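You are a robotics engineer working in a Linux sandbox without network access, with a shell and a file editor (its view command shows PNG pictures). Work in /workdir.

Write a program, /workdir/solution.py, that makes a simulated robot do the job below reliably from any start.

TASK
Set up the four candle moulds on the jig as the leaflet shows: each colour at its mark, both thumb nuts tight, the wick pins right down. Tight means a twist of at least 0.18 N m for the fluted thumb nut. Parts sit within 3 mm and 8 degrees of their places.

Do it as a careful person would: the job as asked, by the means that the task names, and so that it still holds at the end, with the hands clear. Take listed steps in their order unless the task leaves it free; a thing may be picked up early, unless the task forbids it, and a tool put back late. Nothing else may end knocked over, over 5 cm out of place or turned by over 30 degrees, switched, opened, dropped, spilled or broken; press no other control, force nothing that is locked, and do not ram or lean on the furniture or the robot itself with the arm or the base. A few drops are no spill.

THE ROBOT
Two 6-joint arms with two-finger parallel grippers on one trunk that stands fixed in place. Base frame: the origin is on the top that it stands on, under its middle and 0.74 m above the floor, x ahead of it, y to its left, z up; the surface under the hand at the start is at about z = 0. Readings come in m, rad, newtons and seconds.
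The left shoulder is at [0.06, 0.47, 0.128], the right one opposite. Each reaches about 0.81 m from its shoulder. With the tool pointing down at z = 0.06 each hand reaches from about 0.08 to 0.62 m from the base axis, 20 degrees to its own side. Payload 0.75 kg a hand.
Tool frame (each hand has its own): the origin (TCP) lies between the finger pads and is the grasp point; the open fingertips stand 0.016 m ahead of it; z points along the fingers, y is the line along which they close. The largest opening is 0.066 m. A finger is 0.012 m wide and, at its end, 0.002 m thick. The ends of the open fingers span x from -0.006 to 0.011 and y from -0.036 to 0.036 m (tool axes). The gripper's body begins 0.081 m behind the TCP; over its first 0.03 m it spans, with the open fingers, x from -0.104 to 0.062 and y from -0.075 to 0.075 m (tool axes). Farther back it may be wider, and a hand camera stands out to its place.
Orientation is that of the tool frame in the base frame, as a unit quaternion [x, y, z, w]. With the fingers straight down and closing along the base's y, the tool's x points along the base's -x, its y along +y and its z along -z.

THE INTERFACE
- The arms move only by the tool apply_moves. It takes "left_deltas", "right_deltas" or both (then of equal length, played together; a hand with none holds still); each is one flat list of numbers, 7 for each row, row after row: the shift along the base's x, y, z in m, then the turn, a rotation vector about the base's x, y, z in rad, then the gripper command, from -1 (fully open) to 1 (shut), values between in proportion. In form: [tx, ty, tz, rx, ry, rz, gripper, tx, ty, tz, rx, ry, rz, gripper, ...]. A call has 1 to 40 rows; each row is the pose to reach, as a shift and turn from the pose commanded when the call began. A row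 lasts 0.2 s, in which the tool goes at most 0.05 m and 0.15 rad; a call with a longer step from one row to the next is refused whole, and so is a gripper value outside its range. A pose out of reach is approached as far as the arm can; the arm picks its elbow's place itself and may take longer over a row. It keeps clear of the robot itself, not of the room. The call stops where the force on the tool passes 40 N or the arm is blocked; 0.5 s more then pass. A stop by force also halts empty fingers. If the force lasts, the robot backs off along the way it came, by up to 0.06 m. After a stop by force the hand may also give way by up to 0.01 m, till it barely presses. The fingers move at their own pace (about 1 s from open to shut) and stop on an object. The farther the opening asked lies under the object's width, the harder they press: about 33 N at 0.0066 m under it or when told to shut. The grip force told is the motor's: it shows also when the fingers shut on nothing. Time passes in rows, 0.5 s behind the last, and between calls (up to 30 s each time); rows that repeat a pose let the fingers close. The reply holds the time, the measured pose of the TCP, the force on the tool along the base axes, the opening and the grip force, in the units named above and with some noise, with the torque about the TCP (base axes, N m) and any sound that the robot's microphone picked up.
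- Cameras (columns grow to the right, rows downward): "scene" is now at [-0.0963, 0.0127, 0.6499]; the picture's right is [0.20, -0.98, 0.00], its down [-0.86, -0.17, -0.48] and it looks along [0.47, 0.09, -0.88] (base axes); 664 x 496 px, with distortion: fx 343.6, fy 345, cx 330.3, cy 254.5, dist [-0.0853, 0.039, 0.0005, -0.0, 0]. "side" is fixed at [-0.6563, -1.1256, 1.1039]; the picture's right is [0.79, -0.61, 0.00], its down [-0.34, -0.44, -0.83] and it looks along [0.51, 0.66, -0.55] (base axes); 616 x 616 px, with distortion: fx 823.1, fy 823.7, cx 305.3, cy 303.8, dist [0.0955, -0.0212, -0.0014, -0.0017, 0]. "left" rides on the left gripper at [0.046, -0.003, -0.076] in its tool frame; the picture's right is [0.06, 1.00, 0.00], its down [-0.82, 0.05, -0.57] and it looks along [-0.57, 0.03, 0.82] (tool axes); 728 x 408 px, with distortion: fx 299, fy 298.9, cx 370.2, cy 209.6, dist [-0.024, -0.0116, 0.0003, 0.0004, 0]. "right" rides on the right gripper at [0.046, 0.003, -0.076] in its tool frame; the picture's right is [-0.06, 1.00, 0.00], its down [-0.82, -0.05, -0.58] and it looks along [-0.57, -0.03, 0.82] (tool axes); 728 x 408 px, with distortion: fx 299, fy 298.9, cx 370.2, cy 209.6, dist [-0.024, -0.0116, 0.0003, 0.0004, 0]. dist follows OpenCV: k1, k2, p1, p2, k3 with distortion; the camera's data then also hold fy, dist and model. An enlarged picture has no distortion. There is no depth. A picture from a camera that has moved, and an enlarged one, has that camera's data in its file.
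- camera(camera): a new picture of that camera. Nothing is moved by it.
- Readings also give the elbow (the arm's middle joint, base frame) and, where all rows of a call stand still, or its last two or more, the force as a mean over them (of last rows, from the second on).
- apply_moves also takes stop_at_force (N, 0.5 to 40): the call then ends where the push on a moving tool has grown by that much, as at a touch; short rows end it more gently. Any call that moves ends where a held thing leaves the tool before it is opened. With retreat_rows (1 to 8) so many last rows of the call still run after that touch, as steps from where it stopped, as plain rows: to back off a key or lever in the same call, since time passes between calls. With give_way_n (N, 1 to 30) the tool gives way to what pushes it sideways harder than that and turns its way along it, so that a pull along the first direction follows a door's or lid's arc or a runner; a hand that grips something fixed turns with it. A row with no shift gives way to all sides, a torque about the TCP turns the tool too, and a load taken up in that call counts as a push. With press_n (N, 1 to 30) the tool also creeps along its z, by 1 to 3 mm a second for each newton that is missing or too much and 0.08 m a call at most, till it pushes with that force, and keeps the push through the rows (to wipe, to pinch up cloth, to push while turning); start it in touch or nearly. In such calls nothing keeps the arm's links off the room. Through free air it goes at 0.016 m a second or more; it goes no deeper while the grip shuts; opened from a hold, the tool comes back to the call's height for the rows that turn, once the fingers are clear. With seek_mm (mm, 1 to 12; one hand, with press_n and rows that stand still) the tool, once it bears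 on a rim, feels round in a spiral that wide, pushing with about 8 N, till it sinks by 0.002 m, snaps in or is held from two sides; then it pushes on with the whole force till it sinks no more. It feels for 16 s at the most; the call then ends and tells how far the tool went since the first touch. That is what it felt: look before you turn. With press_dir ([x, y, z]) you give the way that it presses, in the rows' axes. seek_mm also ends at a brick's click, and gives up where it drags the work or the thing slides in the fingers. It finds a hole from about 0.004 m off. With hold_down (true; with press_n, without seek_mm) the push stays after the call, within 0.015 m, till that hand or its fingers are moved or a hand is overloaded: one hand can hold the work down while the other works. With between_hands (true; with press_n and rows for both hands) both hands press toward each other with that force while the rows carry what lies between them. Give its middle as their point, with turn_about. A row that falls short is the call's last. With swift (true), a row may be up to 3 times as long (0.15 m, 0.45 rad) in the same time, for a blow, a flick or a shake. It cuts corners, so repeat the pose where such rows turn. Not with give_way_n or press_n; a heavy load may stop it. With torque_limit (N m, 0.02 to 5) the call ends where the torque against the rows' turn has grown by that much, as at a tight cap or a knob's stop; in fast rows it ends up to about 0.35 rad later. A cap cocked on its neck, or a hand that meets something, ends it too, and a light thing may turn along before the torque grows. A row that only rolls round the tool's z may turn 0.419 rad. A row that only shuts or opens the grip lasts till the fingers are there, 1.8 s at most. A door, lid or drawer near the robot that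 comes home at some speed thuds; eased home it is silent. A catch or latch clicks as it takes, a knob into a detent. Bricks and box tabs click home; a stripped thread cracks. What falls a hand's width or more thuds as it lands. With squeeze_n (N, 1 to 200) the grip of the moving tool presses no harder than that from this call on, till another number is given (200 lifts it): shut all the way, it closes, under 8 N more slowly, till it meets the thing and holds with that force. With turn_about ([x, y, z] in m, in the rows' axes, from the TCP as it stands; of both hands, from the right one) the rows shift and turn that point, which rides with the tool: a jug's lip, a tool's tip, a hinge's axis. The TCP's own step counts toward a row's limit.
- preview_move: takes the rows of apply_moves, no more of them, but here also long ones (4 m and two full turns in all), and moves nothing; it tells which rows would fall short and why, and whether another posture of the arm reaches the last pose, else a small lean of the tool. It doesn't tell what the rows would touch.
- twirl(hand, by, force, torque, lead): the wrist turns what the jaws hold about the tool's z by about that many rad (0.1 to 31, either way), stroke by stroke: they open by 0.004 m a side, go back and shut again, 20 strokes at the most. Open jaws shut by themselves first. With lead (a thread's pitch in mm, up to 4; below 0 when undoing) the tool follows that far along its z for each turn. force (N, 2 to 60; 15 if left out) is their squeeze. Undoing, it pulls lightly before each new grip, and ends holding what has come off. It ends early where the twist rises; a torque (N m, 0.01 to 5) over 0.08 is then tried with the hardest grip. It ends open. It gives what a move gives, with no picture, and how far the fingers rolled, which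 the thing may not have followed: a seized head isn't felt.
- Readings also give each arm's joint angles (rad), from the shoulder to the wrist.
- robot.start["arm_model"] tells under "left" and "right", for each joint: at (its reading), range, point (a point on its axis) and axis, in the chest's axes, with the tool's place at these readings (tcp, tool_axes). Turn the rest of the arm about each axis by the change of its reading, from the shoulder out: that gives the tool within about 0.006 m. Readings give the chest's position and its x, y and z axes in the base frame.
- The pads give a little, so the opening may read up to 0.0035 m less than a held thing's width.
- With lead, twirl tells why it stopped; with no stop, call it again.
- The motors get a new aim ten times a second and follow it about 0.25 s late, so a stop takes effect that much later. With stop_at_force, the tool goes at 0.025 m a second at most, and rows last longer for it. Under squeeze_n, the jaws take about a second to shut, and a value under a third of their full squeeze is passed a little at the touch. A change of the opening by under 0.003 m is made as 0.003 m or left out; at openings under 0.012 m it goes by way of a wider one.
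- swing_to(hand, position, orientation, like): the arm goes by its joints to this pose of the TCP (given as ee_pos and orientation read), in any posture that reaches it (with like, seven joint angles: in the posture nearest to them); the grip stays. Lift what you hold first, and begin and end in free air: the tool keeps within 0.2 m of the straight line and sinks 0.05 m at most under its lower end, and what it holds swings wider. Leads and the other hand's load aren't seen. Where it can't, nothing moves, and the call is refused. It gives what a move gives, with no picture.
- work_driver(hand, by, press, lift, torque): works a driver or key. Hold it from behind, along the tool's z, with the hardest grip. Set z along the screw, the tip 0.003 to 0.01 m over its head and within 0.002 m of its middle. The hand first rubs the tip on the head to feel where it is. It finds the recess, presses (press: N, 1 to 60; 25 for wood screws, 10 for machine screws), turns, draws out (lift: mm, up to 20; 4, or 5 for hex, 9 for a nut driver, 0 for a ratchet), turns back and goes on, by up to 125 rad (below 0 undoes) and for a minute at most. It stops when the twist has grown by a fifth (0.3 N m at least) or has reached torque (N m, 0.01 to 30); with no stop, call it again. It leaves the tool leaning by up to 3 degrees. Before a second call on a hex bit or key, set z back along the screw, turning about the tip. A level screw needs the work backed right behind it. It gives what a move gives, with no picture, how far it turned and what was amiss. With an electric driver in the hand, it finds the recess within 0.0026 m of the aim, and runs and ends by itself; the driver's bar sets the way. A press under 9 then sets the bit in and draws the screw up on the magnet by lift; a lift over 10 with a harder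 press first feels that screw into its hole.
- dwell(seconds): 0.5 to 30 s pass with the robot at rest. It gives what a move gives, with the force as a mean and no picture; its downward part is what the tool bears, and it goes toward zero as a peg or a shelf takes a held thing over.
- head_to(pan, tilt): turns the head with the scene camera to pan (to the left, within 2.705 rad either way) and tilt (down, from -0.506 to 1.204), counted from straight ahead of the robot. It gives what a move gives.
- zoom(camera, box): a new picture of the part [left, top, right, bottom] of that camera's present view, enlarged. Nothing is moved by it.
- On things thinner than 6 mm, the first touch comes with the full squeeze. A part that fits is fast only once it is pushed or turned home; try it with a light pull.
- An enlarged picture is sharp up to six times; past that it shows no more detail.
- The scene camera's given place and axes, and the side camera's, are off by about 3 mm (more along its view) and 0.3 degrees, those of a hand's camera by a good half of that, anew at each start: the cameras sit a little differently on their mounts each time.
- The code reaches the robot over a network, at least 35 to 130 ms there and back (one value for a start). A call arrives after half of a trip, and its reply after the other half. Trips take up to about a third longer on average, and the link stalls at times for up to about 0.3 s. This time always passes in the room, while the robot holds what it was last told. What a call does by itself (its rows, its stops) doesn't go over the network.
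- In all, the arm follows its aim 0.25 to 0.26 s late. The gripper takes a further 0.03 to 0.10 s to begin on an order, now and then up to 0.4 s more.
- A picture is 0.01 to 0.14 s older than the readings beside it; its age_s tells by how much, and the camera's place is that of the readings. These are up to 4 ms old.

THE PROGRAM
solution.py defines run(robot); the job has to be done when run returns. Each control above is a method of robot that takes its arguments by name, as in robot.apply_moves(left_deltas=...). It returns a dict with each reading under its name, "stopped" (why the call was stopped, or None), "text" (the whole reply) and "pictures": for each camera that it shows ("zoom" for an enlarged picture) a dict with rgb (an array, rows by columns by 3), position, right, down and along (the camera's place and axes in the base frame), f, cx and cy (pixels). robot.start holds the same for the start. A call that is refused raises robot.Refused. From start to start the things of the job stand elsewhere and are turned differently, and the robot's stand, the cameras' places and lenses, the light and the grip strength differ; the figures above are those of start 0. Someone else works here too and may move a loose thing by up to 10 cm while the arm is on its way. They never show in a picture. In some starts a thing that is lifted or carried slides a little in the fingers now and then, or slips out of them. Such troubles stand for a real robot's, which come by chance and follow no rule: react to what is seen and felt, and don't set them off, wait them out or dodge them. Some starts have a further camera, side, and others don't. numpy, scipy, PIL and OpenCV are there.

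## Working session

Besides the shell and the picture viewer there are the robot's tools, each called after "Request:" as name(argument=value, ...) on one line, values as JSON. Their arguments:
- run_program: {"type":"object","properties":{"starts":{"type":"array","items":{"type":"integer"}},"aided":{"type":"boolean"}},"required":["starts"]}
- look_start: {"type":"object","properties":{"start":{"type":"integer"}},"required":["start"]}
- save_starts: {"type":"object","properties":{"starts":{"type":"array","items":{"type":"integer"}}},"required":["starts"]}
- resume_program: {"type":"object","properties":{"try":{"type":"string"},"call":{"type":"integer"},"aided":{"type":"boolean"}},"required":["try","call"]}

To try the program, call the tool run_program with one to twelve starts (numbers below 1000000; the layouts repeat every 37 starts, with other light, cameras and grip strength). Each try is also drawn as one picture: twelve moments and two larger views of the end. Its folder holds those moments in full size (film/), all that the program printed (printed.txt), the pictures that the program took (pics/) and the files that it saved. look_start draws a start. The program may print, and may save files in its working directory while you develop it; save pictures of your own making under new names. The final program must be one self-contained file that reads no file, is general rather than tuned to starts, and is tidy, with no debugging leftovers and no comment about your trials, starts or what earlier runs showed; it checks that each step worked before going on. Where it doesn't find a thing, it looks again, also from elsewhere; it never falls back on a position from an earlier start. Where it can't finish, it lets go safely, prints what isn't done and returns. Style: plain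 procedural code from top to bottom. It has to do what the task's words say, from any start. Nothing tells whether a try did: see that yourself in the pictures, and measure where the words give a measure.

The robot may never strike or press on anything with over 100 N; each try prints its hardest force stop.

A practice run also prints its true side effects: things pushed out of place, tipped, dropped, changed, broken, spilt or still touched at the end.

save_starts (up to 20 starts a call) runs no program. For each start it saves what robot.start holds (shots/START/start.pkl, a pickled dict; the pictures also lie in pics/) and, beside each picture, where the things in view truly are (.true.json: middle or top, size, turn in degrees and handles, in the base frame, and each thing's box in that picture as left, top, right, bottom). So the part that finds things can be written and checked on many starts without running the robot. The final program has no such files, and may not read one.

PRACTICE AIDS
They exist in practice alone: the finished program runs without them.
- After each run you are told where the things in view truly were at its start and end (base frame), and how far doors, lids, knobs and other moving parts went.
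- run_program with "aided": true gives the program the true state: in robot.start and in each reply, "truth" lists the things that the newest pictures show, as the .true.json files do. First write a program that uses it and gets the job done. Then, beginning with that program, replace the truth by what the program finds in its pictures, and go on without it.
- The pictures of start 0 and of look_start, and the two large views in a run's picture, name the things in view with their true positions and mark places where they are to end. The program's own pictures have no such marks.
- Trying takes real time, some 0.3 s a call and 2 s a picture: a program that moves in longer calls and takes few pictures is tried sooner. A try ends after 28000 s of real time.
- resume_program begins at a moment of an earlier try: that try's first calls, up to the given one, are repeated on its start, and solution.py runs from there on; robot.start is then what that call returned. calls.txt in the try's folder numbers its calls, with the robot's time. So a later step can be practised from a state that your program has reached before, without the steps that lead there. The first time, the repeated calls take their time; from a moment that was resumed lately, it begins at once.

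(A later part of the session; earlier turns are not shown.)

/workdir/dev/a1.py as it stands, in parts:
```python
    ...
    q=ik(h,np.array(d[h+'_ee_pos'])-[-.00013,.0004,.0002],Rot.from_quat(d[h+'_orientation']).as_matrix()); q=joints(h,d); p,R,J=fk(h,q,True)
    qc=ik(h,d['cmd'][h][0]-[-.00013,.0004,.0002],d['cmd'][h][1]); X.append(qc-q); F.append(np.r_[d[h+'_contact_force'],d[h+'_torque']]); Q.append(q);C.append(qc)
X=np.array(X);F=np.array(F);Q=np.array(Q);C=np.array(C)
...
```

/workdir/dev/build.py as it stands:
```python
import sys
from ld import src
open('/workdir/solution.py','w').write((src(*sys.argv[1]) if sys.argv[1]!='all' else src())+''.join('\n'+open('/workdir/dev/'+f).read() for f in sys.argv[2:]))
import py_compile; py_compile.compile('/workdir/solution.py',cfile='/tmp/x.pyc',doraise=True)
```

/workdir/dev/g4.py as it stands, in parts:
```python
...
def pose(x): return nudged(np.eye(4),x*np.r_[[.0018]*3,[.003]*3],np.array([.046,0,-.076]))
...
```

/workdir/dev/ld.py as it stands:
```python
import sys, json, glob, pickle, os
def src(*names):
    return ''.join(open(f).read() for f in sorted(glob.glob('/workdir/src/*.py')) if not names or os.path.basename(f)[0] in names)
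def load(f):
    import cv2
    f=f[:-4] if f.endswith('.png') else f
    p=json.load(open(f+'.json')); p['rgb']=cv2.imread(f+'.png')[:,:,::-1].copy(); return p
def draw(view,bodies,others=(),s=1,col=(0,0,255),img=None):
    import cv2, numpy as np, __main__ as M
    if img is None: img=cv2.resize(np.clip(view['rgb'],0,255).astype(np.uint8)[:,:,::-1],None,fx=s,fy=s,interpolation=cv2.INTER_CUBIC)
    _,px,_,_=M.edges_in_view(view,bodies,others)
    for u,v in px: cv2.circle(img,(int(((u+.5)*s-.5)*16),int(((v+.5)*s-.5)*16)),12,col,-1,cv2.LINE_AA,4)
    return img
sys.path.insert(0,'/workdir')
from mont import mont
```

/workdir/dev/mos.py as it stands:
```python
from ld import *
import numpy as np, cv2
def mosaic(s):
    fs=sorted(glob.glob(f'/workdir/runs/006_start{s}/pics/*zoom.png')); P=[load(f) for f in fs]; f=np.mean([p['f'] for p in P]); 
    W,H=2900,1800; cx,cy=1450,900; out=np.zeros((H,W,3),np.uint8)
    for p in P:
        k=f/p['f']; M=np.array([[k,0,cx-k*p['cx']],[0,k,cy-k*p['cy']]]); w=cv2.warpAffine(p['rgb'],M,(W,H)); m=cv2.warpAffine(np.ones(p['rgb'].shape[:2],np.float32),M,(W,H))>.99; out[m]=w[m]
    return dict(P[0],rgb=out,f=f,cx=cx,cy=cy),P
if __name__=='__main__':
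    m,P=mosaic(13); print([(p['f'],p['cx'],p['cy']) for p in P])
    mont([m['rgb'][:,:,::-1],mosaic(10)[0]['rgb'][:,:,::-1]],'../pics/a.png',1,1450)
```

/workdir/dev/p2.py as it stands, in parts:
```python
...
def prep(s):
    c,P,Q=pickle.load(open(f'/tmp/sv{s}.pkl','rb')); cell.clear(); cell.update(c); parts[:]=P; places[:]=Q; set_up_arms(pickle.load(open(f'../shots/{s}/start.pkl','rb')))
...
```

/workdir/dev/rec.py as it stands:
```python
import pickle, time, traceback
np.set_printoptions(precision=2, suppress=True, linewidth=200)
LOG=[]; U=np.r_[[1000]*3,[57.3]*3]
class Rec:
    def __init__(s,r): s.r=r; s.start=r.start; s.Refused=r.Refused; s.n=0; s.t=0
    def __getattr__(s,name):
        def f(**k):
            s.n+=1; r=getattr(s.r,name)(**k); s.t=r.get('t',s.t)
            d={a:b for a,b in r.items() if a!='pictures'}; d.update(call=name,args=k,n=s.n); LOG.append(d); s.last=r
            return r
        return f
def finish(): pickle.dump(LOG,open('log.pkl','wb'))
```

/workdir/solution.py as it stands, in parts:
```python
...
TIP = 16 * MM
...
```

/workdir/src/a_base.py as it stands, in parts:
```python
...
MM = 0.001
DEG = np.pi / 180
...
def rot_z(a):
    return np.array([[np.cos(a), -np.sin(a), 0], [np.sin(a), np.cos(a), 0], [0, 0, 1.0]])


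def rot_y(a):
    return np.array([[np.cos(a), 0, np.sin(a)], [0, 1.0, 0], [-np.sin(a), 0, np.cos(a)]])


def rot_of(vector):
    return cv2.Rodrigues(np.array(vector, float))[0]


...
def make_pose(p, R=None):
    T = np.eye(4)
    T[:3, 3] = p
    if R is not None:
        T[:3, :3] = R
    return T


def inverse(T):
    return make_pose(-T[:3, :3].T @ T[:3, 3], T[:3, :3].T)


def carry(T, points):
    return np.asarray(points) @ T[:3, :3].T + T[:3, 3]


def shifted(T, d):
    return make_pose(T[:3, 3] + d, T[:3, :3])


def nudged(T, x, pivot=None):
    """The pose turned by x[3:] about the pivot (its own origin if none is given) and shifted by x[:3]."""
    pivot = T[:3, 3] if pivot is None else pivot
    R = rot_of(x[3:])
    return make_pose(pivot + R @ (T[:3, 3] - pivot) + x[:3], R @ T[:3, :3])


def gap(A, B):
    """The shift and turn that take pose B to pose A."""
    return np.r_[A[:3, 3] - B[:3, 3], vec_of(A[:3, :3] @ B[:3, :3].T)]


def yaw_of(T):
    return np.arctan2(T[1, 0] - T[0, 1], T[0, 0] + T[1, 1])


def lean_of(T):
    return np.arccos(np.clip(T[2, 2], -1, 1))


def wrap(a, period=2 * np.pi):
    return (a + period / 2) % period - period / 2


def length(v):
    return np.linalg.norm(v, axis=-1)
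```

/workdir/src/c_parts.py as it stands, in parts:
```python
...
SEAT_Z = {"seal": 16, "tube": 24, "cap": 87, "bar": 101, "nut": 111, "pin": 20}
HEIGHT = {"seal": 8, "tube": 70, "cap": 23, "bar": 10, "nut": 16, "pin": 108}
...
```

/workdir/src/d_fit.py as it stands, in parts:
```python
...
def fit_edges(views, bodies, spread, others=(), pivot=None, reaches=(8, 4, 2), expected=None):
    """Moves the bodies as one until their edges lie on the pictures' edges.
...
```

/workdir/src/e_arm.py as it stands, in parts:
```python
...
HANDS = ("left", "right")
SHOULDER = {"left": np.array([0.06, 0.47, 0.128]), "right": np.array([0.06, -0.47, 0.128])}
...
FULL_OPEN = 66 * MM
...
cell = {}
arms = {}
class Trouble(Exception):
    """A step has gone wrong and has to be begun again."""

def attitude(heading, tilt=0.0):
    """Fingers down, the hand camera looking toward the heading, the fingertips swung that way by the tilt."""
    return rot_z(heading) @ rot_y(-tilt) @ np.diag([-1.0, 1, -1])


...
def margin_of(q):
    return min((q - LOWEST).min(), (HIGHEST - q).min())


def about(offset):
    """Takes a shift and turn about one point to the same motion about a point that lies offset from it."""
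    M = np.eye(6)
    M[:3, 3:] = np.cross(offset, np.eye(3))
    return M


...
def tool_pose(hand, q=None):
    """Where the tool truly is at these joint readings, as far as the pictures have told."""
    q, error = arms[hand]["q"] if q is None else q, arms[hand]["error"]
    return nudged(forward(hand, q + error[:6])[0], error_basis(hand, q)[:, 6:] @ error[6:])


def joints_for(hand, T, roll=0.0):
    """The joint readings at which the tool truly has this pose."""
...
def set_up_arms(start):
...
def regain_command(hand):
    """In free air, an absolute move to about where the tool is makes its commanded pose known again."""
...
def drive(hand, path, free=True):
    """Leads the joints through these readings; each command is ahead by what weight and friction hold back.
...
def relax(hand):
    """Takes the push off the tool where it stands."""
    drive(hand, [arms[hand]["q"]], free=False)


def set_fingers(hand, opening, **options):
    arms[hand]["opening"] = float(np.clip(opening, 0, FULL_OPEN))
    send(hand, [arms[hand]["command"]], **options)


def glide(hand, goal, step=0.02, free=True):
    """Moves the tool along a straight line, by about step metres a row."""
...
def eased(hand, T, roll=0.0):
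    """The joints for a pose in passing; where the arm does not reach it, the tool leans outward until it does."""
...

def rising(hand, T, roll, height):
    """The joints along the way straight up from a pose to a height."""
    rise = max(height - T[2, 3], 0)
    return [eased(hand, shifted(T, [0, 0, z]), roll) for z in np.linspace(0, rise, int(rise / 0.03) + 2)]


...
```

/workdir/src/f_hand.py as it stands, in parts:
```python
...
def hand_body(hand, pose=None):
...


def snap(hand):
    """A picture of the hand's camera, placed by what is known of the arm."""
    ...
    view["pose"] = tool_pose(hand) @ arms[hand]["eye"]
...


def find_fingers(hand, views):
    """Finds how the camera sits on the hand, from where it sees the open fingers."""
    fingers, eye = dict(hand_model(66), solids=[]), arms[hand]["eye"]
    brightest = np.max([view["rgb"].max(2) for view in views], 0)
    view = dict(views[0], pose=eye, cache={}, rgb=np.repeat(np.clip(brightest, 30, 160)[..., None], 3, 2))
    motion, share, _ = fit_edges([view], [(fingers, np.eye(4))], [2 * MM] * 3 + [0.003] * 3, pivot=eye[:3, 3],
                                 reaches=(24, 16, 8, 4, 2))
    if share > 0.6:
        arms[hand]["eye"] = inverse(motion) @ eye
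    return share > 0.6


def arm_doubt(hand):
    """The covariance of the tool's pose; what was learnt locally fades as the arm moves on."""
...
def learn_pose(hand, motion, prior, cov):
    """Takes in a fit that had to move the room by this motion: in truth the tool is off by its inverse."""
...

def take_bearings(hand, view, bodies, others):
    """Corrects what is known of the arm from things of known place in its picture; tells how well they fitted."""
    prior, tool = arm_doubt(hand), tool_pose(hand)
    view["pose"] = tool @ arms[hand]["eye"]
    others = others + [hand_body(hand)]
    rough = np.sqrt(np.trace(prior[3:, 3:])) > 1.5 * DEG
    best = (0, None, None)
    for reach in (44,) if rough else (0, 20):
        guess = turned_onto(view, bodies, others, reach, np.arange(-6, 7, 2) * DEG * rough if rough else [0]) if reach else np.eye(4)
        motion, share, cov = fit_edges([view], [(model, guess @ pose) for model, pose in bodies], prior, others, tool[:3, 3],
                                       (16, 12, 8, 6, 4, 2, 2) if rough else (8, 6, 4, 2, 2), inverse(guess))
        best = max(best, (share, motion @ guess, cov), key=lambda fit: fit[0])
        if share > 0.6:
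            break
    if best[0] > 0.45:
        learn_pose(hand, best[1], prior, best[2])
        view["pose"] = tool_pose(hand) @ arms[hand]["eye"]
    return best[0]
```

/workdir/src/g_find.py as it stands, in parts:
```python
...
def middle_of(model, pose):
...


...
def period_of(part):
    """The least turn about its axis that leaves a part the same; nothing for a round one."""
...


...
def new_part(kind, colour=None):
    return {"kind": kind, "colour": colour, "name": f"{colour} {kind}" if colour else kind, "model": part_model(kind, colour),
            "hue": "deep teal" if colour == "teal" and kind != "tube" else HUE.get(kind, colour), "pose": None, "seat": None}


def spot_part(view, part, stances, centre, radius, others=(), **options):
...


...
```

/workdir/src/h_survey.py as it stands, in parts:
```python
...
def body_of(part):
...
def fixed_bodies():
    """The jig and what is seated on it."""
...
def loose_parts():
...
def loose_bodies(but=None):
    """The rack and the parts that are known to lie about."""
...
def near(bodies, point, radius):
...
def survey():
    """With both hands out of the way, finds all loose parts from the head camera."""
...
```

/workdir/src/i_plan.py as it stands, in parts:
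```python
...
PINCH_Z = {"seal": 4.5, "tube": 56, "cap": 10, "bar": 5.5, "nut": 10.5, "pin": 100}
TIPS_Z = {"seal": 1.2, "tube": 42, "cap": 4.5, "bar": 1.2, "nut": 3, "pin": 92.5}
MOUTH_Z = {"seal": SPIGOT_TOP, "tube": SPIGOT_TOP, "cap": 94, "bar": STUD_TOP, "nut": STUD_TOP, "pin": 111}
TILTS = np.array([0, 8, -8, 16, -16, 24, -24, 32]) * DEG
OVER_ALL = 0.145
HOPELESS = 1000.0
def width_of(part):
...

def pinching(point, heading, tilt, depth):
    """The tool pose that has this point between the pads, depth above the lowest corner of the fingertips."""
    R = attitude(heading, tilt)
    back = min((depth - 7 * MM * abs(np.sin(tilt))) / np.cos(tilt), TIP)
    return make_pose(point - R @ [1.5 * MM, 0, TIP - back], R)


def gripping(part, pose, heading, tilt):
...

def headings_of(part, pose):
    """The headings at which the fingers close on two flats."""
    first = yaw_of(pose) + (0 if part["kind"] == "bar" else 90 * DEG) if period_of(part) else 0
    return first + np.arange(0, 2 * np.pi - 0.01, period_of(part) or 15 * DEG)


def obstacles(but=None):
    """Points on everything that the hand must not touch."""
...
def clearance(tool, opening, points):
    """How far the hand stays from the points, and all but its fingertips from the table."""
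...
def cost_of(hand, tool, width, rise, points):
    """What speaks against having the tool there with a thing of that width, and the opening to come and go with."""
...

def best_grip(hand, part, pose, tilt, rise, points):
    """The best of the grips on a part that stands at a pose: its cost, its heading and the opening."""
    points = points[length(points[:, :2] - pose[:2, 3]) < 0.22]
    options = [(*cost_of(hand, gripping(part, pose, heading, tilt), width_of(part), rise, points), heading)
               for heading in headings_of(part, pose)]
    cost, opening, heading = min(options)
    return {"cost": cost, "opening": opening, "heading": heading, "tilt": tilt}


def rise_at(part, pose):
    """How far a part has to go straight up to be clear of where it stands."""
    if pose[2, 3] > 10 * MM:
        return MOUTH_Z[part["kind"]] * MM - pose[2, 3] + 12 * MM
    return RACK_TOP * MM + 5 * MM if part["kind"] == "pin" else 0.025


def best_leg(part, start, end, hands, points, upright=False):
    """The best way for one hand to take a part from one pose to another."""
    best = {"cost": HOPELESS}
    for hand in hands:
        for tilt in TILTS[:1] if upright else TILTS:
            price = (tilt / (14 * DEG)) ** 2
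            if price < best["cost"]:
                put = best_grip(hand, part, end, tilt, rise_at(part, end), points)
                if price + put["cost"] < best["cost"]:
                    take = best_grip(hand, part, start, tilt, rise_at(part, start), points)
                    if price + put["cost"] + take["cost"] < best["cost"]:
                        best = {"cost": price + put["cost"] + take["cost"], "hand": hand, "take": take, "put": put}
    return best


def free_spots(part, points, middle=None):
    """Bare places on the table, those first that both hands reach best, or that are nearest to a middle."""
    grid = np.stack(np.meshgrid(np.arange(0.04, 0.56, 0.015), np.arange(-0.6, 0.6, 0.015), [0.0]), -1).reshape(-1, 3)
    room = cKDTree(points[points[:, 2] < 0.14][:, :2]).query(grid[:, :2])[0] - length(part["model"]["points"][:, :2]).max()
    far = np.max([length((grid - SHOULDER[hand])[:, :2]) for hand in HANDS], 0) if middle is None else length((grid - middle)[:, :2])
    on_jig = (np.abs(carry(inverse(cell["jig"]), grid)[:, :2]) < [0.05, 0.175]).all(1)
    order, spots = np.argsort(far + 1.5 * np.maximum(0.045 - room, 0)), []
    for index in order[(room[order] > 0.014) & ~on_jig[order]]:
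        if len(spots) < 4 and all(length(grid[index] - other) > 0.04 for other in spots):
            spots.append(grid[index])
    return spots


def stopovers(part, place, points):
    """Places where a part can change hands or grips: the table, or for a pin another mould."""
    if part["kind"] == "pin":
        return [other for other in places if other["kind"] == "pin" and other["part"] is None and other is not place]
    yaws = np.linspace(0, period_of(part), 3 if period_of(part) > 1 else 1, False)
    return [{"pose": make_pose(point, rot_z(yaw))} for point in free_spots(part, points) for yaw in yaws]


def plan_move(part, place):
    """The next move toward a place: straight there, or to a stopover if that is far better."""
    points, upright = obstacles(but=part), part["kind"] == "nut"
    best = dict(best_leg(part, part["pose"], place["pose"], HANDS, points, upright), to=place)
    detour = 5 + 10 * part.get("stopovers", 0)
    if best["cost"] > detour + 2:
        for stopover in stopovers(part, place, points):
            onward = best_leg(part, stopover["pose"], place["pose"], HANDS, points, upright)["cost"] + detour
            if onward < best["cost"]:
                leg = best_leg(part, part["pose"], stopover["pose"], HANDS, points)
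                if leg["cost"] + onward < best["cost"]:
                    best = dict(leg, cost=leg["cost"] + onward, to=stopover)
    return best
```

View /workdir/pics/a.png

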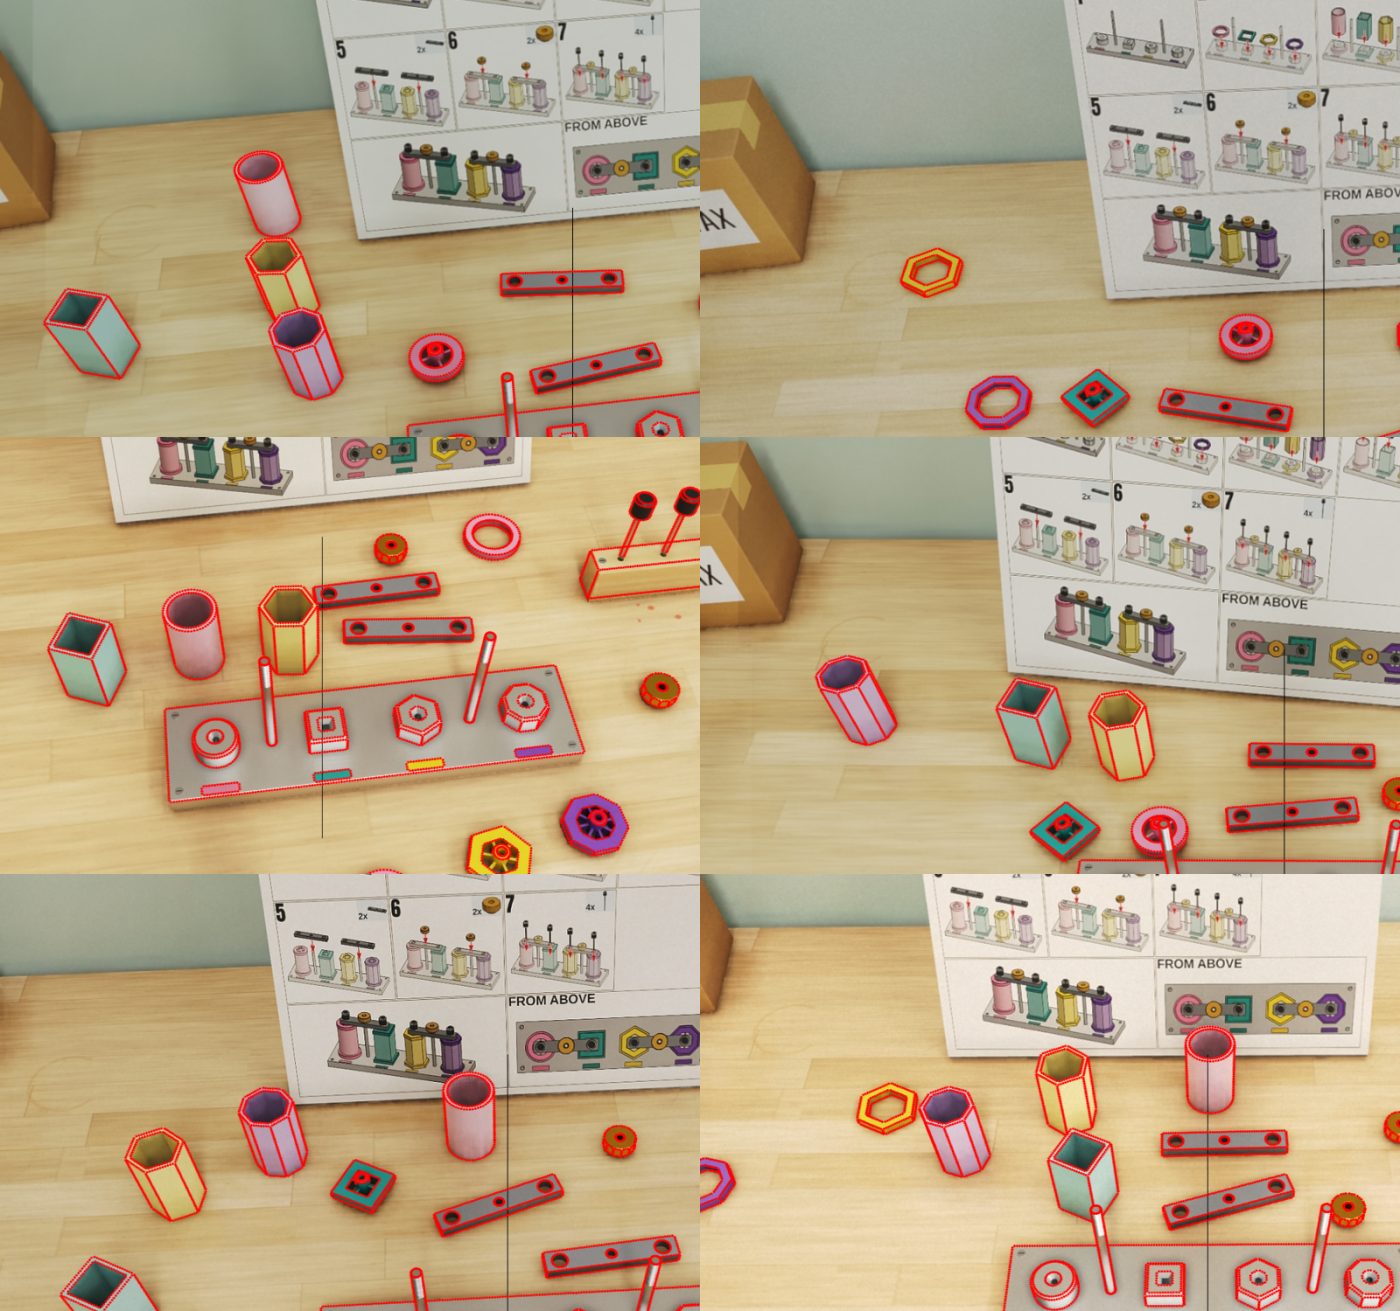

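```bash
cd /workdir/dev; python3 - <<'E'
f='../src/e_arm.py'; s=open(f).read()
s=s.replace('''def attitude(heading, tilt=0.0):
    """Fingers down, the hand camera looking toward the heading, the fingertips swung that way by the tilt."""
    return rot_z(heading) @ rot_y(-tilt) @ np.diag([-1.0, 1, -1])
''','''def attitude(heading, tilt=0.0, cant=0.0):
    """Fingers down, the hand camera looking toward the heading, the fingertips swung that way by the tilt and aside by the cant."""
    return rot_z(heading) @ rot_of([cant, 0, 0]) @ rot_y(-tilt) @ np.diag([-1.0, 1, -1])
''')
a=s.index('def rising('); 
s=s[:a]+'''def along_line(hand, start, end, roll):
    """The joints along a straight way on which the tool does not turn."""
    way = end[:3, 3] - start[:3, 3]
    return [eased(hand, shifted(start, s * way), roll) for s in np.linspace(0, 1, int(length(way) / 0.03) + 2)]


def raised(T, height):
    return shifted(T, [0, 0, max(height - T[2, 3], 0)])


def roomy(T):
    """The pose moved away from tall things until the hand can turn freely."""
    tall = np.vstack([cell.get("big things", np.zeros((0, 3))), [[0.02, 0, 1], [0, 0.02, 1], [0, -0.02, 1]]])
    tall = tall[tall[:, 2] > 0.2, :2]
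    for _ in range(3):
        away = T[:2, 3] - tall[length(T[:2, 3] - tall).argmin()]
        T = shifted(T, np.r_[away * max(0.145 / length(away) - 1, 0), 0])
    return T


def way_out(hand, T, roll, height):
    """The joints along the way from a pose straight up to a height, and on to where the hand can turn."""
    top = raised(T, height)
    return along_line(hand, T, top, roll) + along_line(hand, top, roomy(top), roll)[1:]


def travel(hand, goal, height):
    """Takes the tool up to a height, across, and down to the goal."""
    up = way_out(hand, tool_pose(hand), arms[hand]["q"][5], height)
    if not arms[hand]["in step"]:
        drive(hand, up[1:])
        regain_command(hand)
        up = up[-1:] * 2
    down = way_out(hand, goal, joints_for(hand, goal)[5], height)[::-1]
    across = np.linspace(up[-1], down[0], int(np.abs(down[0] - up[-1]).max() / 0.1) + 2)[1:-1]
    drive(hand, up[1:] + [eased(hand, roomy(raised(tool_pose(hand, q), height)), q[5]) for q in across] + down)


def park(hand):
    """Takes the hand out to its own side, clear of the work and of the head camera's view."""
    goal = make_pose(SHOULDER[hand] + [0.21, 0, 0.172], attitude(0))
    if length(tool_pose(hand)[:3, 3] - goal[:3, 3]) > 0.04:
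        travel(hand, goal, 0.2)


'''
open(f,'w').write(s)

f='../src/i_plan.py'; s=open(f).read()
s=s.replace('''TILTS = np.array([0, 8, -8, 16, -16, 24, -24, 32]) * DEG
''','''TILTS = np.array([0, 8, -8, 16, -16, 24, -24, 32, -32]) * DEG
CANTS = np.array([0, 10, -10, 16, -16]) * DEG
''')
a=s.index('def pinching('); b=s.index('def headings_of')
s=s[:a]+'''def gripping(part, pose, heading, tilt, cant=0.0):
    """The tool pose that has the part between the pads, with the lowest corner of the fingertips at its proper height."""
    kind, R = part["kind"], attitude(heading, tilt, cant)
    depth = (PINCH_Z[kind] - TIPS_Z[kind] - 7 * abs(np.sin(tilt))) * MM - (width_of(part) / 2 + 4 * MM) * abs(np.sin(cant))
    return make_pose(carry(pose, [0, 0, PINCH_Z[kind] * MM]) - R @ [1.5 * MM, 0, TIP - min(depth / np.cos(tilt), TIP)], R)


'''+s[b:]
a=s.index('def best_grip('); b=s.index('def rise_at')
s=s[:a]+'''def best_grip(hand, part, pose, lean, points):
    """The best of the grips with this tilt and cant on a part that stands at a pose: its cost, its angles and the opening."""
    points = points[length(points[:, :2] - pose[:2, 3]) < 0.22]
    options = [(*cost_of(hand, gripping(part, pose, heading, *lean), width_of(part), rise_at(part, pose), points), heading)
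               for heading in headings_of(part, pose)]
    cost, opening, heading = min(options)
    return {"cost": cost, "opening": opening, "angles": (heading, *lean)}


'''+s[b:]
a=s.index('def best_leg('); b=s.index('def free_spots')
s=s[:a]+'''def leans_for(part, final):
    """The tilts and cants that a part may be held with, on its way to its place or only to a stopover."""
    if part["kind"] == "pin":
        return [(tilt, 0.0) for tilt in TILTS if tilt < 20 * DEG]
    if part["kind"] == "nut" and final:
        return [(0.0, 0.0)]
    return [(tilt, cant) for cant in (CANTS if part["kind"] == "bar" and not final else [0.0]) for tilt in TILTS]


def best_leg(part, start, end, points, final):
    """The best way for one hand to take a part from one pose to another."""
    best = {"cost": HOPELESS}
    for lean in leans_for(part, final):
        price = (lean[0] / (14 * DEG)) ** 2 + (lean[1] / (7 * DEG)) ** 2
        for hand in HANDS:
            if price < best["cost"]:
                take = best_grip(hand, part, start, lean, points)
                if price + take["cost"] < best["cost"]:
                    put = best_grip(hand, part, end, lean, points)
                    if price + take["cost"] + put["cost"] < best["cost"]:
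                        best = {"cost": price + take["cost"] + put["cost"], "hand": hand, "take": take, "put": put}
    return best


'''+s[b:]
a=s.index('def plan_move(')
s=s[:a]+'''def plan_move(part, place):
    """The next move toward a place: straight there, or to a stopover if that is far better."""
    points = obstacles(but=part)
    best = dict(best_leg(part, part["pose"], place["pose"], points, True), to=place)
    detour = 5 + 10 * part["stopovers"]
    if best["cost"] > detour + 2:
        for stopover in stopovers(part, place, points):
            onward = best_leg(part, stopover["pose"], place["pose"], points, True)["cost"] + detour
            if onward < best["cost"]:
                leg = best_leg(part, part["pose"], stopover["pose"], points, False)
                if leg["cost"] + onward < best["cost"]:
                    best = dict(leg, cost=leg["cost"] + onward, to=stopover)
    return dict(best, part=part)


'''
open(f,'w').write(s)
f='../src/g_find.py'; s=open(f).read()
s=s.replace('''"pose": None, "seat": None}''','''"pose": None, "seat": None, "stopovers": 0}''')
open(f,'w').write(s)
E
cat > p1.py <<'E'
from p2 import *
import time
for s in map(int,sys.argv[1:]):
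    prep(s); t0=time.time(); line='%d %s:'%(s,cell['jig'][:2,3]*1000)
    for p in parts: p['stopovers']=0
    for kind in SEAT_Z:
      line+='\n   '
      for _ in range(12):
        P=[plan_move(p,pl) for pl in places if pl['kind']==kind and pl['part'] is None for p in loose_parts() if (p['kind'],p['colour'])==(kind,pl['colour']) and p['pose'] is not None and lean_of(p['pose'])<.3]
        if not P: break
        b=min(P,key=lambda x:x['cost']); p=b['part']
        if b['cost']>=HOPELESS: line+=' NONE'; break
        line+=' %s:%s%d/%d(%.0f)'%(b['to'].get('name','table')[:2],b['hand'][0].upper(),round(b['take']['angles'][1]/DEG),round(b['take']['angles'][2]/DEG),b['cost'])
        p['pose']=b['to']['pose']
        if 'name' in b['to']: p['seat']=b['to']; b['to']['part']=p
        else: p['stopovers']+=1
    print(line.replace('\n   ',' |'),'%.0fs'%(time.time()-t0),flush=True)
E
(timeout 550 python3 p1.py 1 2 3 4 5 7 & timeout 550 python3 p1.py 8 9 10 13 15 17; wait)
```

```text
8 [239.83 -50.27]: | pu:R16/0(5) ye:L-16/0(5) te:R0/0(5) pi:R0/0(6) | te:L0/0(0) ye:L16/0(2) pi:R24/0(3) ta:L0/0(5) pu:R0/0(0) | pi:L0/0(1) ye:R0/0(1) pu:R0/0(1) te:L0/0(1) | ri:R0/0(0) ta:R0/10(8) le:L0/0(0) | ri:R0/0(0) le:R0/0(1) | ye:R0/0(2) pu:R0/0(3) te:R8/0(3) pi:R-24/0(6) 45s
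1 [285.77  -4.24]: | ye:L-16/0(5) te:R0/0(5) ta:R0/0(6) pi:L8/0(1) ta:L0/0(6) pu:R8/0(1) | pi:L0/0(0) ye:R0/0(0) te:L0/0(0) pu:L24/0(5) | ye:R0/0(1) te:L0/0(1) pu:R0/0(1) pi:R24/0(5) | le:L-8/0(1) ri:R-16/0(2) | ri:R0/0(0) ta:R-8/0(6) le:L0/0(0) | pu:R0/0(2) ye:R0/0(3) te:R-16/0(5) pi:R-32/0(15) 87s
9 [ 287.39 -104.02]: | pi:R-8/0(1) te:R0/0(5) ta:L0/0(6) pu:R8/0(1) ta:L0/0(10) ye:R-16/0(5) | pu:R0/0(0) ye:R0/0(0) pi:L8/0(0) te:L16/0(2) | pu:R0/0(1) ye:R0/0(1) pi:L8/0(1) te:L-16/0(3) | ri:R0/0(1) le:R0/0(2) | ri:R0/0(0) le:R0/0(0) | ye:R0/0(2) pu:R0/0(3) te:R0/0(3) pi:R16/0(5) 63s
2 [291.35 -99.37]: | pu:R8/0(1) pi:R-8/0(1) te:R0/0(5) ta:L0/0(10) ye:R-16/0(5) | te:L8/0(2) pi:L16/0(2) ta:L0/0(5) pu:R0/0(0) ye:L24/0(5) | ye:R0/0(1) pi:L0/0(1) te:R0/0(1) pu:R0/0(1) | le:R8/0(1) ta:R0/10(8) ri:R0/0(0) | ri:R0/0(0) le:R0/0(0) | ye:R0/0(3) pu:R0/0(3) te:R0/0(3) pi:R16/0(5) 56s
3 [243.8 -49.7]: | pi:L8/0(1) te:R0/0(5) ye:L16/0(5) ta:L0/0(6) pu:R8/0(1) | pi:L0/0(0) te:L0/0(0) ye:L16/0(2) ta:L0/0(5) pu:R0/0(0) | ye:R0/0(1) te:L0/0(1) pu:R0/0(1) pi:L16/0(2) | le:L0/0(0) ri:R8/0(1) | ri:R0/0(0) le:R0/0(2) | ye:R0/0(2) pu:R0/0(2) te:R8/0(3) pi:R-24/0(6) 30s
10 [289.3  204.31]: | pi:L8/0(1) pu:L-8/0(1) ye:L-16/0(5) ta:R0/0(10) te:L0/0(5) | ye:L0/0(0) pu:L0/0(0) te:L0/0(0) pi:L-8/0(1) | pi:L0/0(1) pu:L0/0(1) te:L0/0(1) ye:L8/0(1) | ri:L0/0(0) le:L-24/0(5) | ri:L0/0(0) ta:L16/0(7) le:L0/0(0) | pu:R-24/0(8) ye:L-24/0(8) te:L-32/0(11) NONE 125s
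4 [289.97 101.2 ]: | pu:L-8/0(1) ye:L16/0(5) ta:R0/0(6) pi:L8/0(1) te:L16/0(7) | ye:L0/0(0) pi:L0/0(0) te:L0/0(0) pu:L8/0(1) | pi:L0/0(1) pu:R0/0(1) te:L0/0(1) ye:L0/0(1) | le:L0/0(0) ri:R24/0(5) | ri:R0/0(2) ta:R16/0(7) le:L0/0(0) | pu:R8/0(3) ye:R-24/0(7) NONE 109s
13 [237.79 150.61]: | pu:L-8/0(1) ye:L-16/0(5) ta:R0/0(6) pi:L8/0(1) te:L0/0(6) | pi:L0/0(0) pu:L0/0(0) ye:L0/0(0) | te:L0/0(0) pi:L0/0(1) pu:R0/0(1) ye:R16/0(4) | ri:L0/0(0) ta:L0/-10(8) le:L0/0(0) | ri:L0/0(0) ta:R8/0(6) le:L0/0(0) | pu:R8/0(4) ye:R-32/0(9) te:L-32/0(10) NONE 122s
5 [282.54   0.45]: | pu:R8/0(1) ye:L16/0(5) te:R8/0(5) ta:R0/0(6) pi:L8/0(1) | pi:L0/0(0) te:L0/0(0) ye:L8/0(1) pu:L-24/0(5) | ye:R0/0(1) pu:R0/0(1) pi:L0/0(1) te:L0/0(1) | ri:R-8/0(2) le:L8/0(7) | ri:R0/0(0) ta:R0/0(5) le:L0/0(0) | pu:R0/0(2) ye:R8/0(3) te:R-16/0(5) pi:R-32/0(15) 81s
15 [289.62  -7.37]: | ye:L-16/0(5) te:R0/0(5) ta:R0/0(6) pi:L8/0(1) ta:L0/0(6) pu:R8/0(1) | te:L0/0(0) ye:L8/0(1) pi:R24/0(5) pu:L-24/0(6) | pi:L0/0(1) ye:R0/0(1) te:R8/0(1) pu:R8/0(2) | ri:R-16/0(2) le:R-24/0(4) | ri:R0/0(0) ta:R-8/0(5) le:L0/0(0) | pu:R0/0(2) ye:R0/0(3) te:R-16/0(5) pi:R-32/0(11) 67s
7 [290.45   1.98]: | ye:L-16/0(5) te:R8/0(6) ta:L0/0(6) pu:R8/0(1) ta:R0/0(6) pi:L8/0(1) | pi:L0/0(0) te:L0/0(0) ye:L8/0(0) pu:L24/0(5) | te:L0/0(1) pu:R0/0(1) pi:L8/0(1) ye:R8/0(1) | ri:R8/0(1) le:L-16/0(2) | ri:R0/0(0) ta:R0/0(5) le:L0/0(0) | pu:R0/0(2) ye:R8/0(3) te:R-16/0(6) NONE 76s
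17 [293.47   3.08]: | ye:L-16/0(5) te:R8/0(6) ta:R0/0(6) pi:L8/0(1) ta:L0/0(6) pu:R8/0(1) | te:L0/0(0) pi:L0/0(0) ye:L8/0(1) pu:L-24/0(5) | pi:L0/0(1) ye:R0/0(1) pu:R0/0(1) te:R16/0(2) | le:L24/0(4) ri:R-32/0(9) | ri:R0/0(0) ta:R0/0(5) le:L0/0(0) | pu:R0/0(2) ye:R8/0(3) te:R-16/0(6) NONE 83s
```

```bash
cd /workdir/dev; cat > ../src/j_steps.py <<'E'
# ---------------------------------------------------------------- taking a part

SQUEEZE = {"seal": 15, "tube": 20, "cap": 20, "bar": 30, "nut": 20, "pin": 20}
HELD_DOUBT = np.r_[2.5 * MM, 0.7 * MM, 2.5 * MM, 1.5 * DEG, 4 * DEG, 2 * DEG]


def learn_arm(hand):
    """Shows the jig to the hand's camera from several sides, to learn how far the arm's readings are off."""
    side, views, fingers, fits = 1 if hand == "left" else -1, [], False, 0
    x, y = cell["jig"][:2, 3]
    set_fingers(hand, FULL_OPEN)
    for heading, out in ((-90, 0.1), (-20, 0.1), (-180, 0.13), (-135, 0.06), (-60, 0.16), (90, 0.0)):
        if fits < 3:
            travel(hand, make_pose([x, side * np.clip(side * y + out, 0.03, 0.4), 0.19], attitude(side * heading * DEG)), 0.19)
            views.append(snap(hand))
            fingers = fingers or find_fingers(hand, views)
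            fits += take_bearings(hand, views[-1], fixed_bodies(), loose_bodies()) > 0.55
    arms[hand]["knows jig"] = fits > 1
    if fits < 2:
        raise Trouble(f"the {hand} hand's camera does not find the jig")


def take_turn(hand):
    """Gets the other hand out of the way and this one ready."""
    park(HANDS[hand == "left"])
    if not arms[hand]["knows jig"]:
        learn_arm(hand)


def like(part, pose, model_pose):
    """Of the poses in which a part looks the same as in this one, that which is nearest to the model pose."""
    turn = yaw_of(inverse(pose) @ model_pose)
    period = period_of(part)
    return pose @ make_pose([0, 0, 0], rot_z(turn - wrap(turn, period) if period else turn))


def measure(hand, view, part, guess, doubt):
    """Fits a standing part in the hand camera's picture, beginning from a guess; tells how well it fitted.

    What the part's doubt cannot account for is taken as the arm's error.
    """
    tool, middle = tool_pose(hand), middle_of(*body_of(part))
    M = about(tool[:3, 3] - middle)
    prior = arm_doubt(hand) + M @ np.diag(np.square(doubt)) @ M.T
    view["pose"] = tool @ arms[hand]["eye"]
    others = [body for body in fixed_bodies() + loose_bodies() if body[1] is not part["pose"]]
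    guess = like(part, guess, part["pose"])
    motion, share, cov = fit_edges([view], [(part["model"], guess)], prior, near(others, middle, 0.1) + [hand_body(hand)],
                                   tool[:3, 3], (8, 6, 4, 3, 2, 2), part["pose"] @ inverse(guess))
    if share > 0.5:
        learn_pose(hand, motion @ guess @ inverse(part["pose"]), prior, cov)
        view["pose"] = tool_pose(hand) @ arms[hand]["eye"]
        part["pose"] = tool_pose(hand) @ inverse(tool) @ motion @ guess
    return share


def look_at(hand, part, radius):
    """Measures anew a part that is about to be taken."""
    view, middle = snap(hand), middle_of(*body_of(part))
    others = [body for body in fixed_bodies() + loose_bodies() if body[1] is not part["pose"]]
    stances = [make_pose([0, 0, 0], rot_z(yaw)) @ part["pose"] for yaw in np.array([0, 9, -9] if period_of(part) else [0]) * DEG]
    found = [(1, part["pose"])]
    if radius:
        found = spot_part(view, part, stances, middle, radius, near(others, middle, 0.1) + [hand_body(hand)],
                          loose=(4 * MM, 1.5 * DEG), count=4)
        found = [fit for fit in found if fit[0] > 0.3 and length(middle_of(part["model"], fit[1]) - middle) < radius]
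    lean = 2 * DEG if part["kind"] == "pin" else 0.2 * DEG
    if not found or measure(hand, view, part, found[0][1], [3 * MM, 3 * MM, 0.3 * MM, lean, lean, 4 * DEG]) <= 0.5:
        part["pose"] = None
        raise Trouble(f"the {part['name']} is not where it was")


def grip_now(part, angles):
    """The grip on a part as it stands now that is nearest to the one planned."""
    headings = headings_of(part, part["pose"]) if period_of(part) else np.array([angles[0]])
    return gripping(part, part["pose"], headings[np.abs(wrap(headings - angles[0])).argmin()], *angles[1:])


def come_down(hand, goal, side, height, hop=10 * MM):
    """Glides down to a pose, and again from a little above until the tool is near enough sideways and in height."""
    for attempt in range(4):
        if attempt:
            glide(hand, shifted(goal, [0, 0, hop]))
        glide(hand, goal, 6 * MM)
        off = gap(goal, tool_pose(hand))
        if length(off[:2]) < side and abs(off[2]) < height:
            break


def take(hand, part, grip):
    """Looks at a part from above and from close by, closes the fingers on it, and lifts it clear."""
    arm, kind, points = arms[hand], part["kind"], obstacles(but=part)
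    goal = grip_now(part, grip["angles"])
    for back in np.arange(0.04, 0.15, 0.02) + (HEIGHT[kind] - TIPS_Z[kind]) * MM:
        hover = shifted(goal, -back * goal[:3, 2])
        if clearance(hover, grip["opening"], points) > 15 * MM or margin_of(joints_for(hand, hover)) < 0.05:
            break
    arm["opening"] = grip["opening"]
    travel(hand, hover, OVER_ALL + TIP + 0.01)
    look_at(hand, part, 25 * MM)
    goal = grip_now(part, grip["angles"])
    glide(hand, shifted(goal, -(HEIGHT[kind] - TIPS_Z[kind] + 6) * MM * goal[:3, 2]), 0.012)
    look_at(hand, part, 0)
    come_down(hand, grip_now(part, grip["angles"]), 1.8 * MM, 1.2 * MM)
    set_fingers(hand, 0, squeeze_n=SQUEEZE[kind])
    if not -5 * MM < arm["width"] - width_of(part) < 2.5 * MM:
        raise Trouble(f"the fingers have not closed on the {part['name']}")
    tool, stood = tool_pose(hand), part["pose"]
    arm["holds"], arm["grip"] = part, centred(part, inverse(tool) @ stood)
    if part["seat"]:
        part["seat"]["part"] = part["seat"] = None
    part["pose"] = None
    lift = rise_at(part, stood) * stood[:3, 2]
    drive(hand, along_line(hand, tool, shifted(tool, lift), arm["q"][5])[1:], free=False)
    check_held(hand, snap(hand))


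def centred(part, grip):
    """A part's pose in the tool frame once the pads have pushed it into their middle and laid themselves on it."""
    up = grip[:3, 2] * [1, 0, 1] / length(grip[[0, 2], 2])
    across = np.array([0, 1.0, 0])
    square = make_pose([0, 0, 0], np.c_[across, np.cross(up, across), up])
    if part["kind"] == "bar":
        square = square @ make_pose([0, 0, 0], rot_z(90 * DEG))
    pinch = [0, 0, PINCH_Z[part["kind"]] * MM]
    return shifted(square, carry(grip, pinch) * [1, 0, 1] - carry(square, pinch))


def check_held(hand, view):
    """Measures how the part sits in the fingers."""
    arm, part = arms[hand], arms[hand]["holds"]
    if arm["width"] < width_of(part) - 6 * MM:
        arm["holds"] = None
        raise Trouble(f"the {part['name']} has slipped out of the fingers")
    view, fingers = dict(view, pose=arm["eye"]), [hand_body(hand, np.eye(4))]
    pinch, best = carry(arm["grip"], [0, 0, PINCH_Z[part["kind"]] * MM]), (0, None)
    for x, z, pitch in ((0, 0, 0), (0, 4, 0), (0, -4, 0), (0, 0, 8), (0, 0, -8), (4, 0, 0), (-4, 0, 0), (0, 8, 0), (0, 0, 16), (0, 0, -16)):
        guess = nudged(arm["grip"], np.array([x * MM, 0, z * MM, 0, pitch * DEG, 0]), pinch)
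        motion, share, _ = fit_edges([view], [(part["model"], guess)], HELD_DOUBT, fingers, pinch, (12, 8, 6, 4, 3, 2, 2))
        best = max(best, (share, motion @ guess), key=lambda fit: fit[0])
        if share > 0.7:
            break
    if best[0] > 0.45:
        arm["grip"] = best[1]
    return best[0]


def held_pose(hand):
    return tool_pose(hand) @ arms[hand]["grip"]


# ---------------------------------------------------------------- putting a part down

DODGES = np.array([(0, 0), (0, 0), (1, 0), (-1, 0), (0, 1), (0, -1), (0.8, 0.8), (-0.8, -0.8), (0.8, -0.8), (-0.8, 0.8)]) * 0.8 * MM


def tool_for(hand, pose, heading):
    """The tool pose, about at this heading, that brings the held part to a pose or to one that looks the same."""
    part, grip = arms[hand]["holds"], arms[hand]["grip"]
    upright = make_pose([0, 0, 0], rot_z(heading) @ np.diag([-1.0, 1, -1])) @ grip
    across = upright[:3, :3] @ inverse(grip)[:3, 1]
    level = make_pose([0, 0, 0], rot_z(np.arctan2(across[1], across[0]) - np.arctan2(*inverse(grip)[1::-1, 1])))
    return like(part, pose, level) @ inverse(grip)


def look_ahead(hand):
    """One picture for both the held part and the jig."""
    view = snap(hand)
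    check_held(hand, view)
    held = arms[hand]["holds"]["model"], held_pose(hand)
    return take_bearings(hand, view, fixed_bodies(), near(loose_bodies(), held[1][:3, 3], 0.15) + [held])


def carry_height(hand):
    """How high the tool has to be for the held part to pass over everything."""
    tool, part = tool_pose(hand), arms[hand]["holds"]
    return OVER_ALL + 5 * MM + max(TIP, tool[2, 3] - carry(held_pose(hand), part["model"]["points"])[:, 2].min())


def let_go(hand, opening):
    """Takes the push off, opens the fingers and lifts them clear of the part."""
    arm, part = arms[hand], arms[hand]["holds"]
    relax(hand)
    part["pose"], arm["holds"] = held_pose(hand), None
    set_fingers(hand, opening)
    tool = tool_pose(hand)
    glide(hand, shifted(tool, [0, 0, (HEIGHT[part["kind"]] - TIPS_Z[part["kind"]] + 12) * MM]), 8 * MM, free=False)


def stand_on_table(hand, pose, grip):
    """Stands the held part on a bare place of the table."""
    part, heading = arms[hand]["holds"], grip["angles"][0]
    travel(hand, shifted(tool_for(hand, pose, heading), [0, 0, 0.02]), carry_height(hand))
    check_held(hand, snap(hand))
    glide(hand, shifted(tool_for(hand, pose, heading), [0, 0, -3 * MM]), 4 * MM, free=False)
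    let_go(hand, grip["opening"])
    part["pose"] = make_pose(part["pose"][:3, 3] * [1, 1, 0], rot_z(yaw_of(part["pose"])))
    part["stopovers"] += 1


def insert(hand, place, heading):
    """Brings the held part over its place and down into it; where it lands on the rim, it is lifted and aimed again."""
    kind = place["kind"]
    mouth = np.array([0, 0, (MOUTH_Z[kind] - SEAT_Z[kind]) * MM])
    travel(hand, shifted(tool_for(hand, place["pose"], heading), mouth + [0, 0, 14 * MM]), carry_height(hand))
    look_ahead(hand)
    for dodge in DODGES:
        aim = shifted(place["pose"], [*dodge, 0])
        glide(hand, shifted(tool_for(hand, aim, heading), mouth + [0, 0, 6 * MM]), 6 * MM)
        look_ahead(hand)
        depth = min(mouth[2] + 6 * MM, 9 * MM)
        glide(hand, shifted(tool_for(hand, aim, heading), mouth - [0, 0, depth]), 3 * MM, free=False)
        sunk = MOUTH_Z[kind] * MM - held_pose(hand)[2, 3]
        if kind == "nut":
            return
        if sunk > 3.5 * MM:
            glide(hand, shifted(tool_for(hand, place["pose"], heading), [0, 0, -6 * MM]), 5 * MM, free=False)
            look_ahead(hand)
            if held_pose(hand)[2, 3] - place["pose"][2, 3] < 1.5 * MM:
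                return
    raise Trouble(f"the {place['name']} does not go in")


def put(hand, place, grip):
    part = arms[hand]["holds"]
    insert(hand, place, grip["angles"][0])
    let_go(hand, grip["opening"])
    part["pose"] = like(part, place["pose"], part["pose"])
    part["seat"], place["part"] = place, part


def carry_out(move):
    hand, part = move["hand"], move["part"]
    take_turn(hand)
    take(hand, part, move["take"])
    if "kind" in move["to"]:
        put(hand, move["to"], move["put"])
    else:
        stand_on_table(hand, move["to"]["pose"], move["put"])


E
cat > dbg.py <<'E'
import base64, zlib
OUT=open('out.txt','w')
def say(*a):
    OUT.write('%3d %5.0f '%(cell['robot'].n,cell['robot'].t)+' '.join(str(x).replace('\n','') if not isinstance(x,float) else '%.2f'%x for x in a)+'\n'); OUT.flush()
FITS=[]
def watch(name,show):
    fn=globals()[name]
    def g(*a,**k):
        ctx={h:(tool_pose(h),arms[h].get('grip')) for h in HANDS}
        try: r=fn(*a,**k)
        except Exception as e:
            say(name,'raised',repr(e)[:200]); raise
        try: say(name,*show(r,ctx,*a,**k))
        except Exception as e: say(name,'show failed',repr(e))
        return r
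    globals()[name]=g
def keep(tag,hand,view,bodies,others):
    FITS.append(dict(tag=tag,n=cell['robot'].n,hand=hand,pose=view['pose'].copy(),bodies=[(name_of(m),p) for m,p in bodies],others=[(name_of(m),p) for m,p in others],width=arms[hand]['width']))
def name_of(m):
    if m is JIG: return ('jig',None)
    if m is RACK: return ('rack',None)
    for p in parts:
        if p['model'] is m: return (p['kind'],p['colour'])
    return ('hand',None)
def s_glide(r,ctx,hand,goal,*a,**k):
    L=cell['robot'].last
    return hand,'moved',gap(tool_pose(hand),ctx[hand][0])[:3]*1000,'off',gap(tool_pose(hand),goal)*U,'F',L[hand+'_contact_force'],'w',arms[hand]['width']*1000
def s_bear(r,ctx,hand,view,bodies,others):
    keep('bear',hand,view,bodies,others+[hand_body(hand)]); return hand,float(r),gap(tool_pose(hand),ctx[hand][0])*U
def s_meas(r,ctx,hand,view,part,guess,doubt):
    keep('meas',hand,view,[body_of(part)],[hand_body(hand)]); return hand,part['name'],float(r),'arm',gap(tool_pose(hand),ctx[hand][0])*U,'part',part['pose'][:3,3]*1000,float(yaw_of(part['pose'])/DEG),float(lean_of(part['pose'])/DEG)
def s_held(r,ctx,hand,view):
    a=arms[hand]; keep('held',hand,dict(view,pose=a['eye']),[(a['holds']['model'],a['grip'])],[hand_body(hand,np.eye(4))])
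    return hand,float(r),'change',gap(a['grip'],ctx[hand][1])*U,'foot',a['grip'][:3,3]*1000,'axis',a['grip'][:3,2]*57.3
def s_ahead(r,ctx,hand):
    T=held_pose(hand); P=min(places,key=lambda p:length(p['pose'][:2,3]-T[:2,3])+(p['kind']!=arms[hand]['holds']['kind']))
    return P['name'],'held off',gap(T,like(arms[hand]['holds'],P['pose'],T))*U
watch('glide',s_glide); watch('take_bearings',s_bear); watch('measure',s_meas); watch('check_held',s_held); watch('look_ahead',s_ahead)
watch('travel',lambda r,ctx,hand,goal,h:(hand,goal[:3,3]*1000,'off',gap(tool_pose(hand),goal)*U,'q',arms[hand]['q']))
watch('set_fingers',lambda r,ctx,hand,o,**k:(hand,float(o*1000),'w',arms[hand]['width']*1000,'N',arms[hand]['squeeze'],'moved',gap(tool_pose(hand),ctx[hand][0])*U))
watch('find_fingers',lambda r,ctx,hand,v:(hand,r)); watch('regain_command',lambda r,ctx,hand:(hand,arms[hand]['in step'],gap(tool_pose(hand),ctx[hand][0])*U))
watch('relax',lambda r,ctx,hand:(hand,'moved',gap(tool_pose(hand),ctx[hand][0])*U))
def save_state():
    c={k:v for k,v in cell.items() if k not in('robot','plain')}
    c['plain']=dict(cell['plain'],rgb=np.zeros(cell['plain']['rgb'].shape,np.uint8),cache={})
    open('state_%d.bin'%cell['robot'].n,'wb').write(zlib.compress(pickle.dumps((c,arms,parts,places)),6))
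def load_state(b):
    c,a,p,q=pickle.loads(zlib.decompress(base64.b64decode(b))); cell.update(c); arms.update(a); parts[:]=p; places[:]=q
_carry_out=carry_out
def carry_out(move):
    save_state()
    say('=====',move['part']['name'],'->',move['to'].get('name','table'),move['hand'],float(move['cost']),'take',np.array(move['take']['angles'])/DEG,move['take']['opening']*1000,'put',np.array(move['put']['angles'])/DEG,move['put']['opening']*1000,'at',move['part']['pose'][:3,3]*1000)
    _carry_out(move)
def finish():
    pickle.dump(LOG,open('log.pkl','wb')); pickle.dump(FITS,open('fits.pkl','wb'))
    if 'plain' in cell: save_state()
E
cat > e6.py <<'E'
def run(robot):
    robot=cell['robot']=Rec(robot); set_up_arms(robot.start)
    try: body(robot)
    except Exception: traceback.print_exc()
    finish()
def body(robot):
    robot.head_to(pan=0.05,tilt=1.0)
    assert survey()
    say('jig',cell['jig'][:3,3]*1000,'missing',[p['name'] for p in parts if p['pose'] is None])
    for name in ('pink seal','teal seal','pink tube','teal tube','pink cap','teal cap','left bar'):
        place=[p for p in places if p['name']==name][0]
        while place['part'] is None:
            moves=[plan_move(p,place) for p in loose_parts() if (p['kind'],p['colour'])==(place['kind'],place['colour']) and p['pose'] is not None]
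            carry_out(min(moves,key=lambda m:m['cost']))
        snap('left'); print(name,'done',robot.n,robot.t)
E
python3 build.py all rec.py dbg.py e6.py && echo ok
```

```text
ok
```

```bash
cd /workdir/dev; python3 - <<'E'
f='../src/j_steps.py'; s=open(f).read()
a=s.index('    upright = make_pose([0, 0, 0], rot_z(heading) @ np.diag'); b=s.index('def look_ahead')
s=s[:a]+'''    yaw = heading + 90 * DEG - np.arctan2(grip[1, 1], grip[1, 0])
    return like(part, pose, make_pose([0, 0, 0], rot_z(yaw))) @ inverse(grip)


'''+s[b:]
open(f,'w').write(s)
E
python3 build.py all rec.py dbg.py e6.py && python3 -m pyflakes ../solution.py 2>&1 | head
```

```text
python3.13: No module named pyflakes
```

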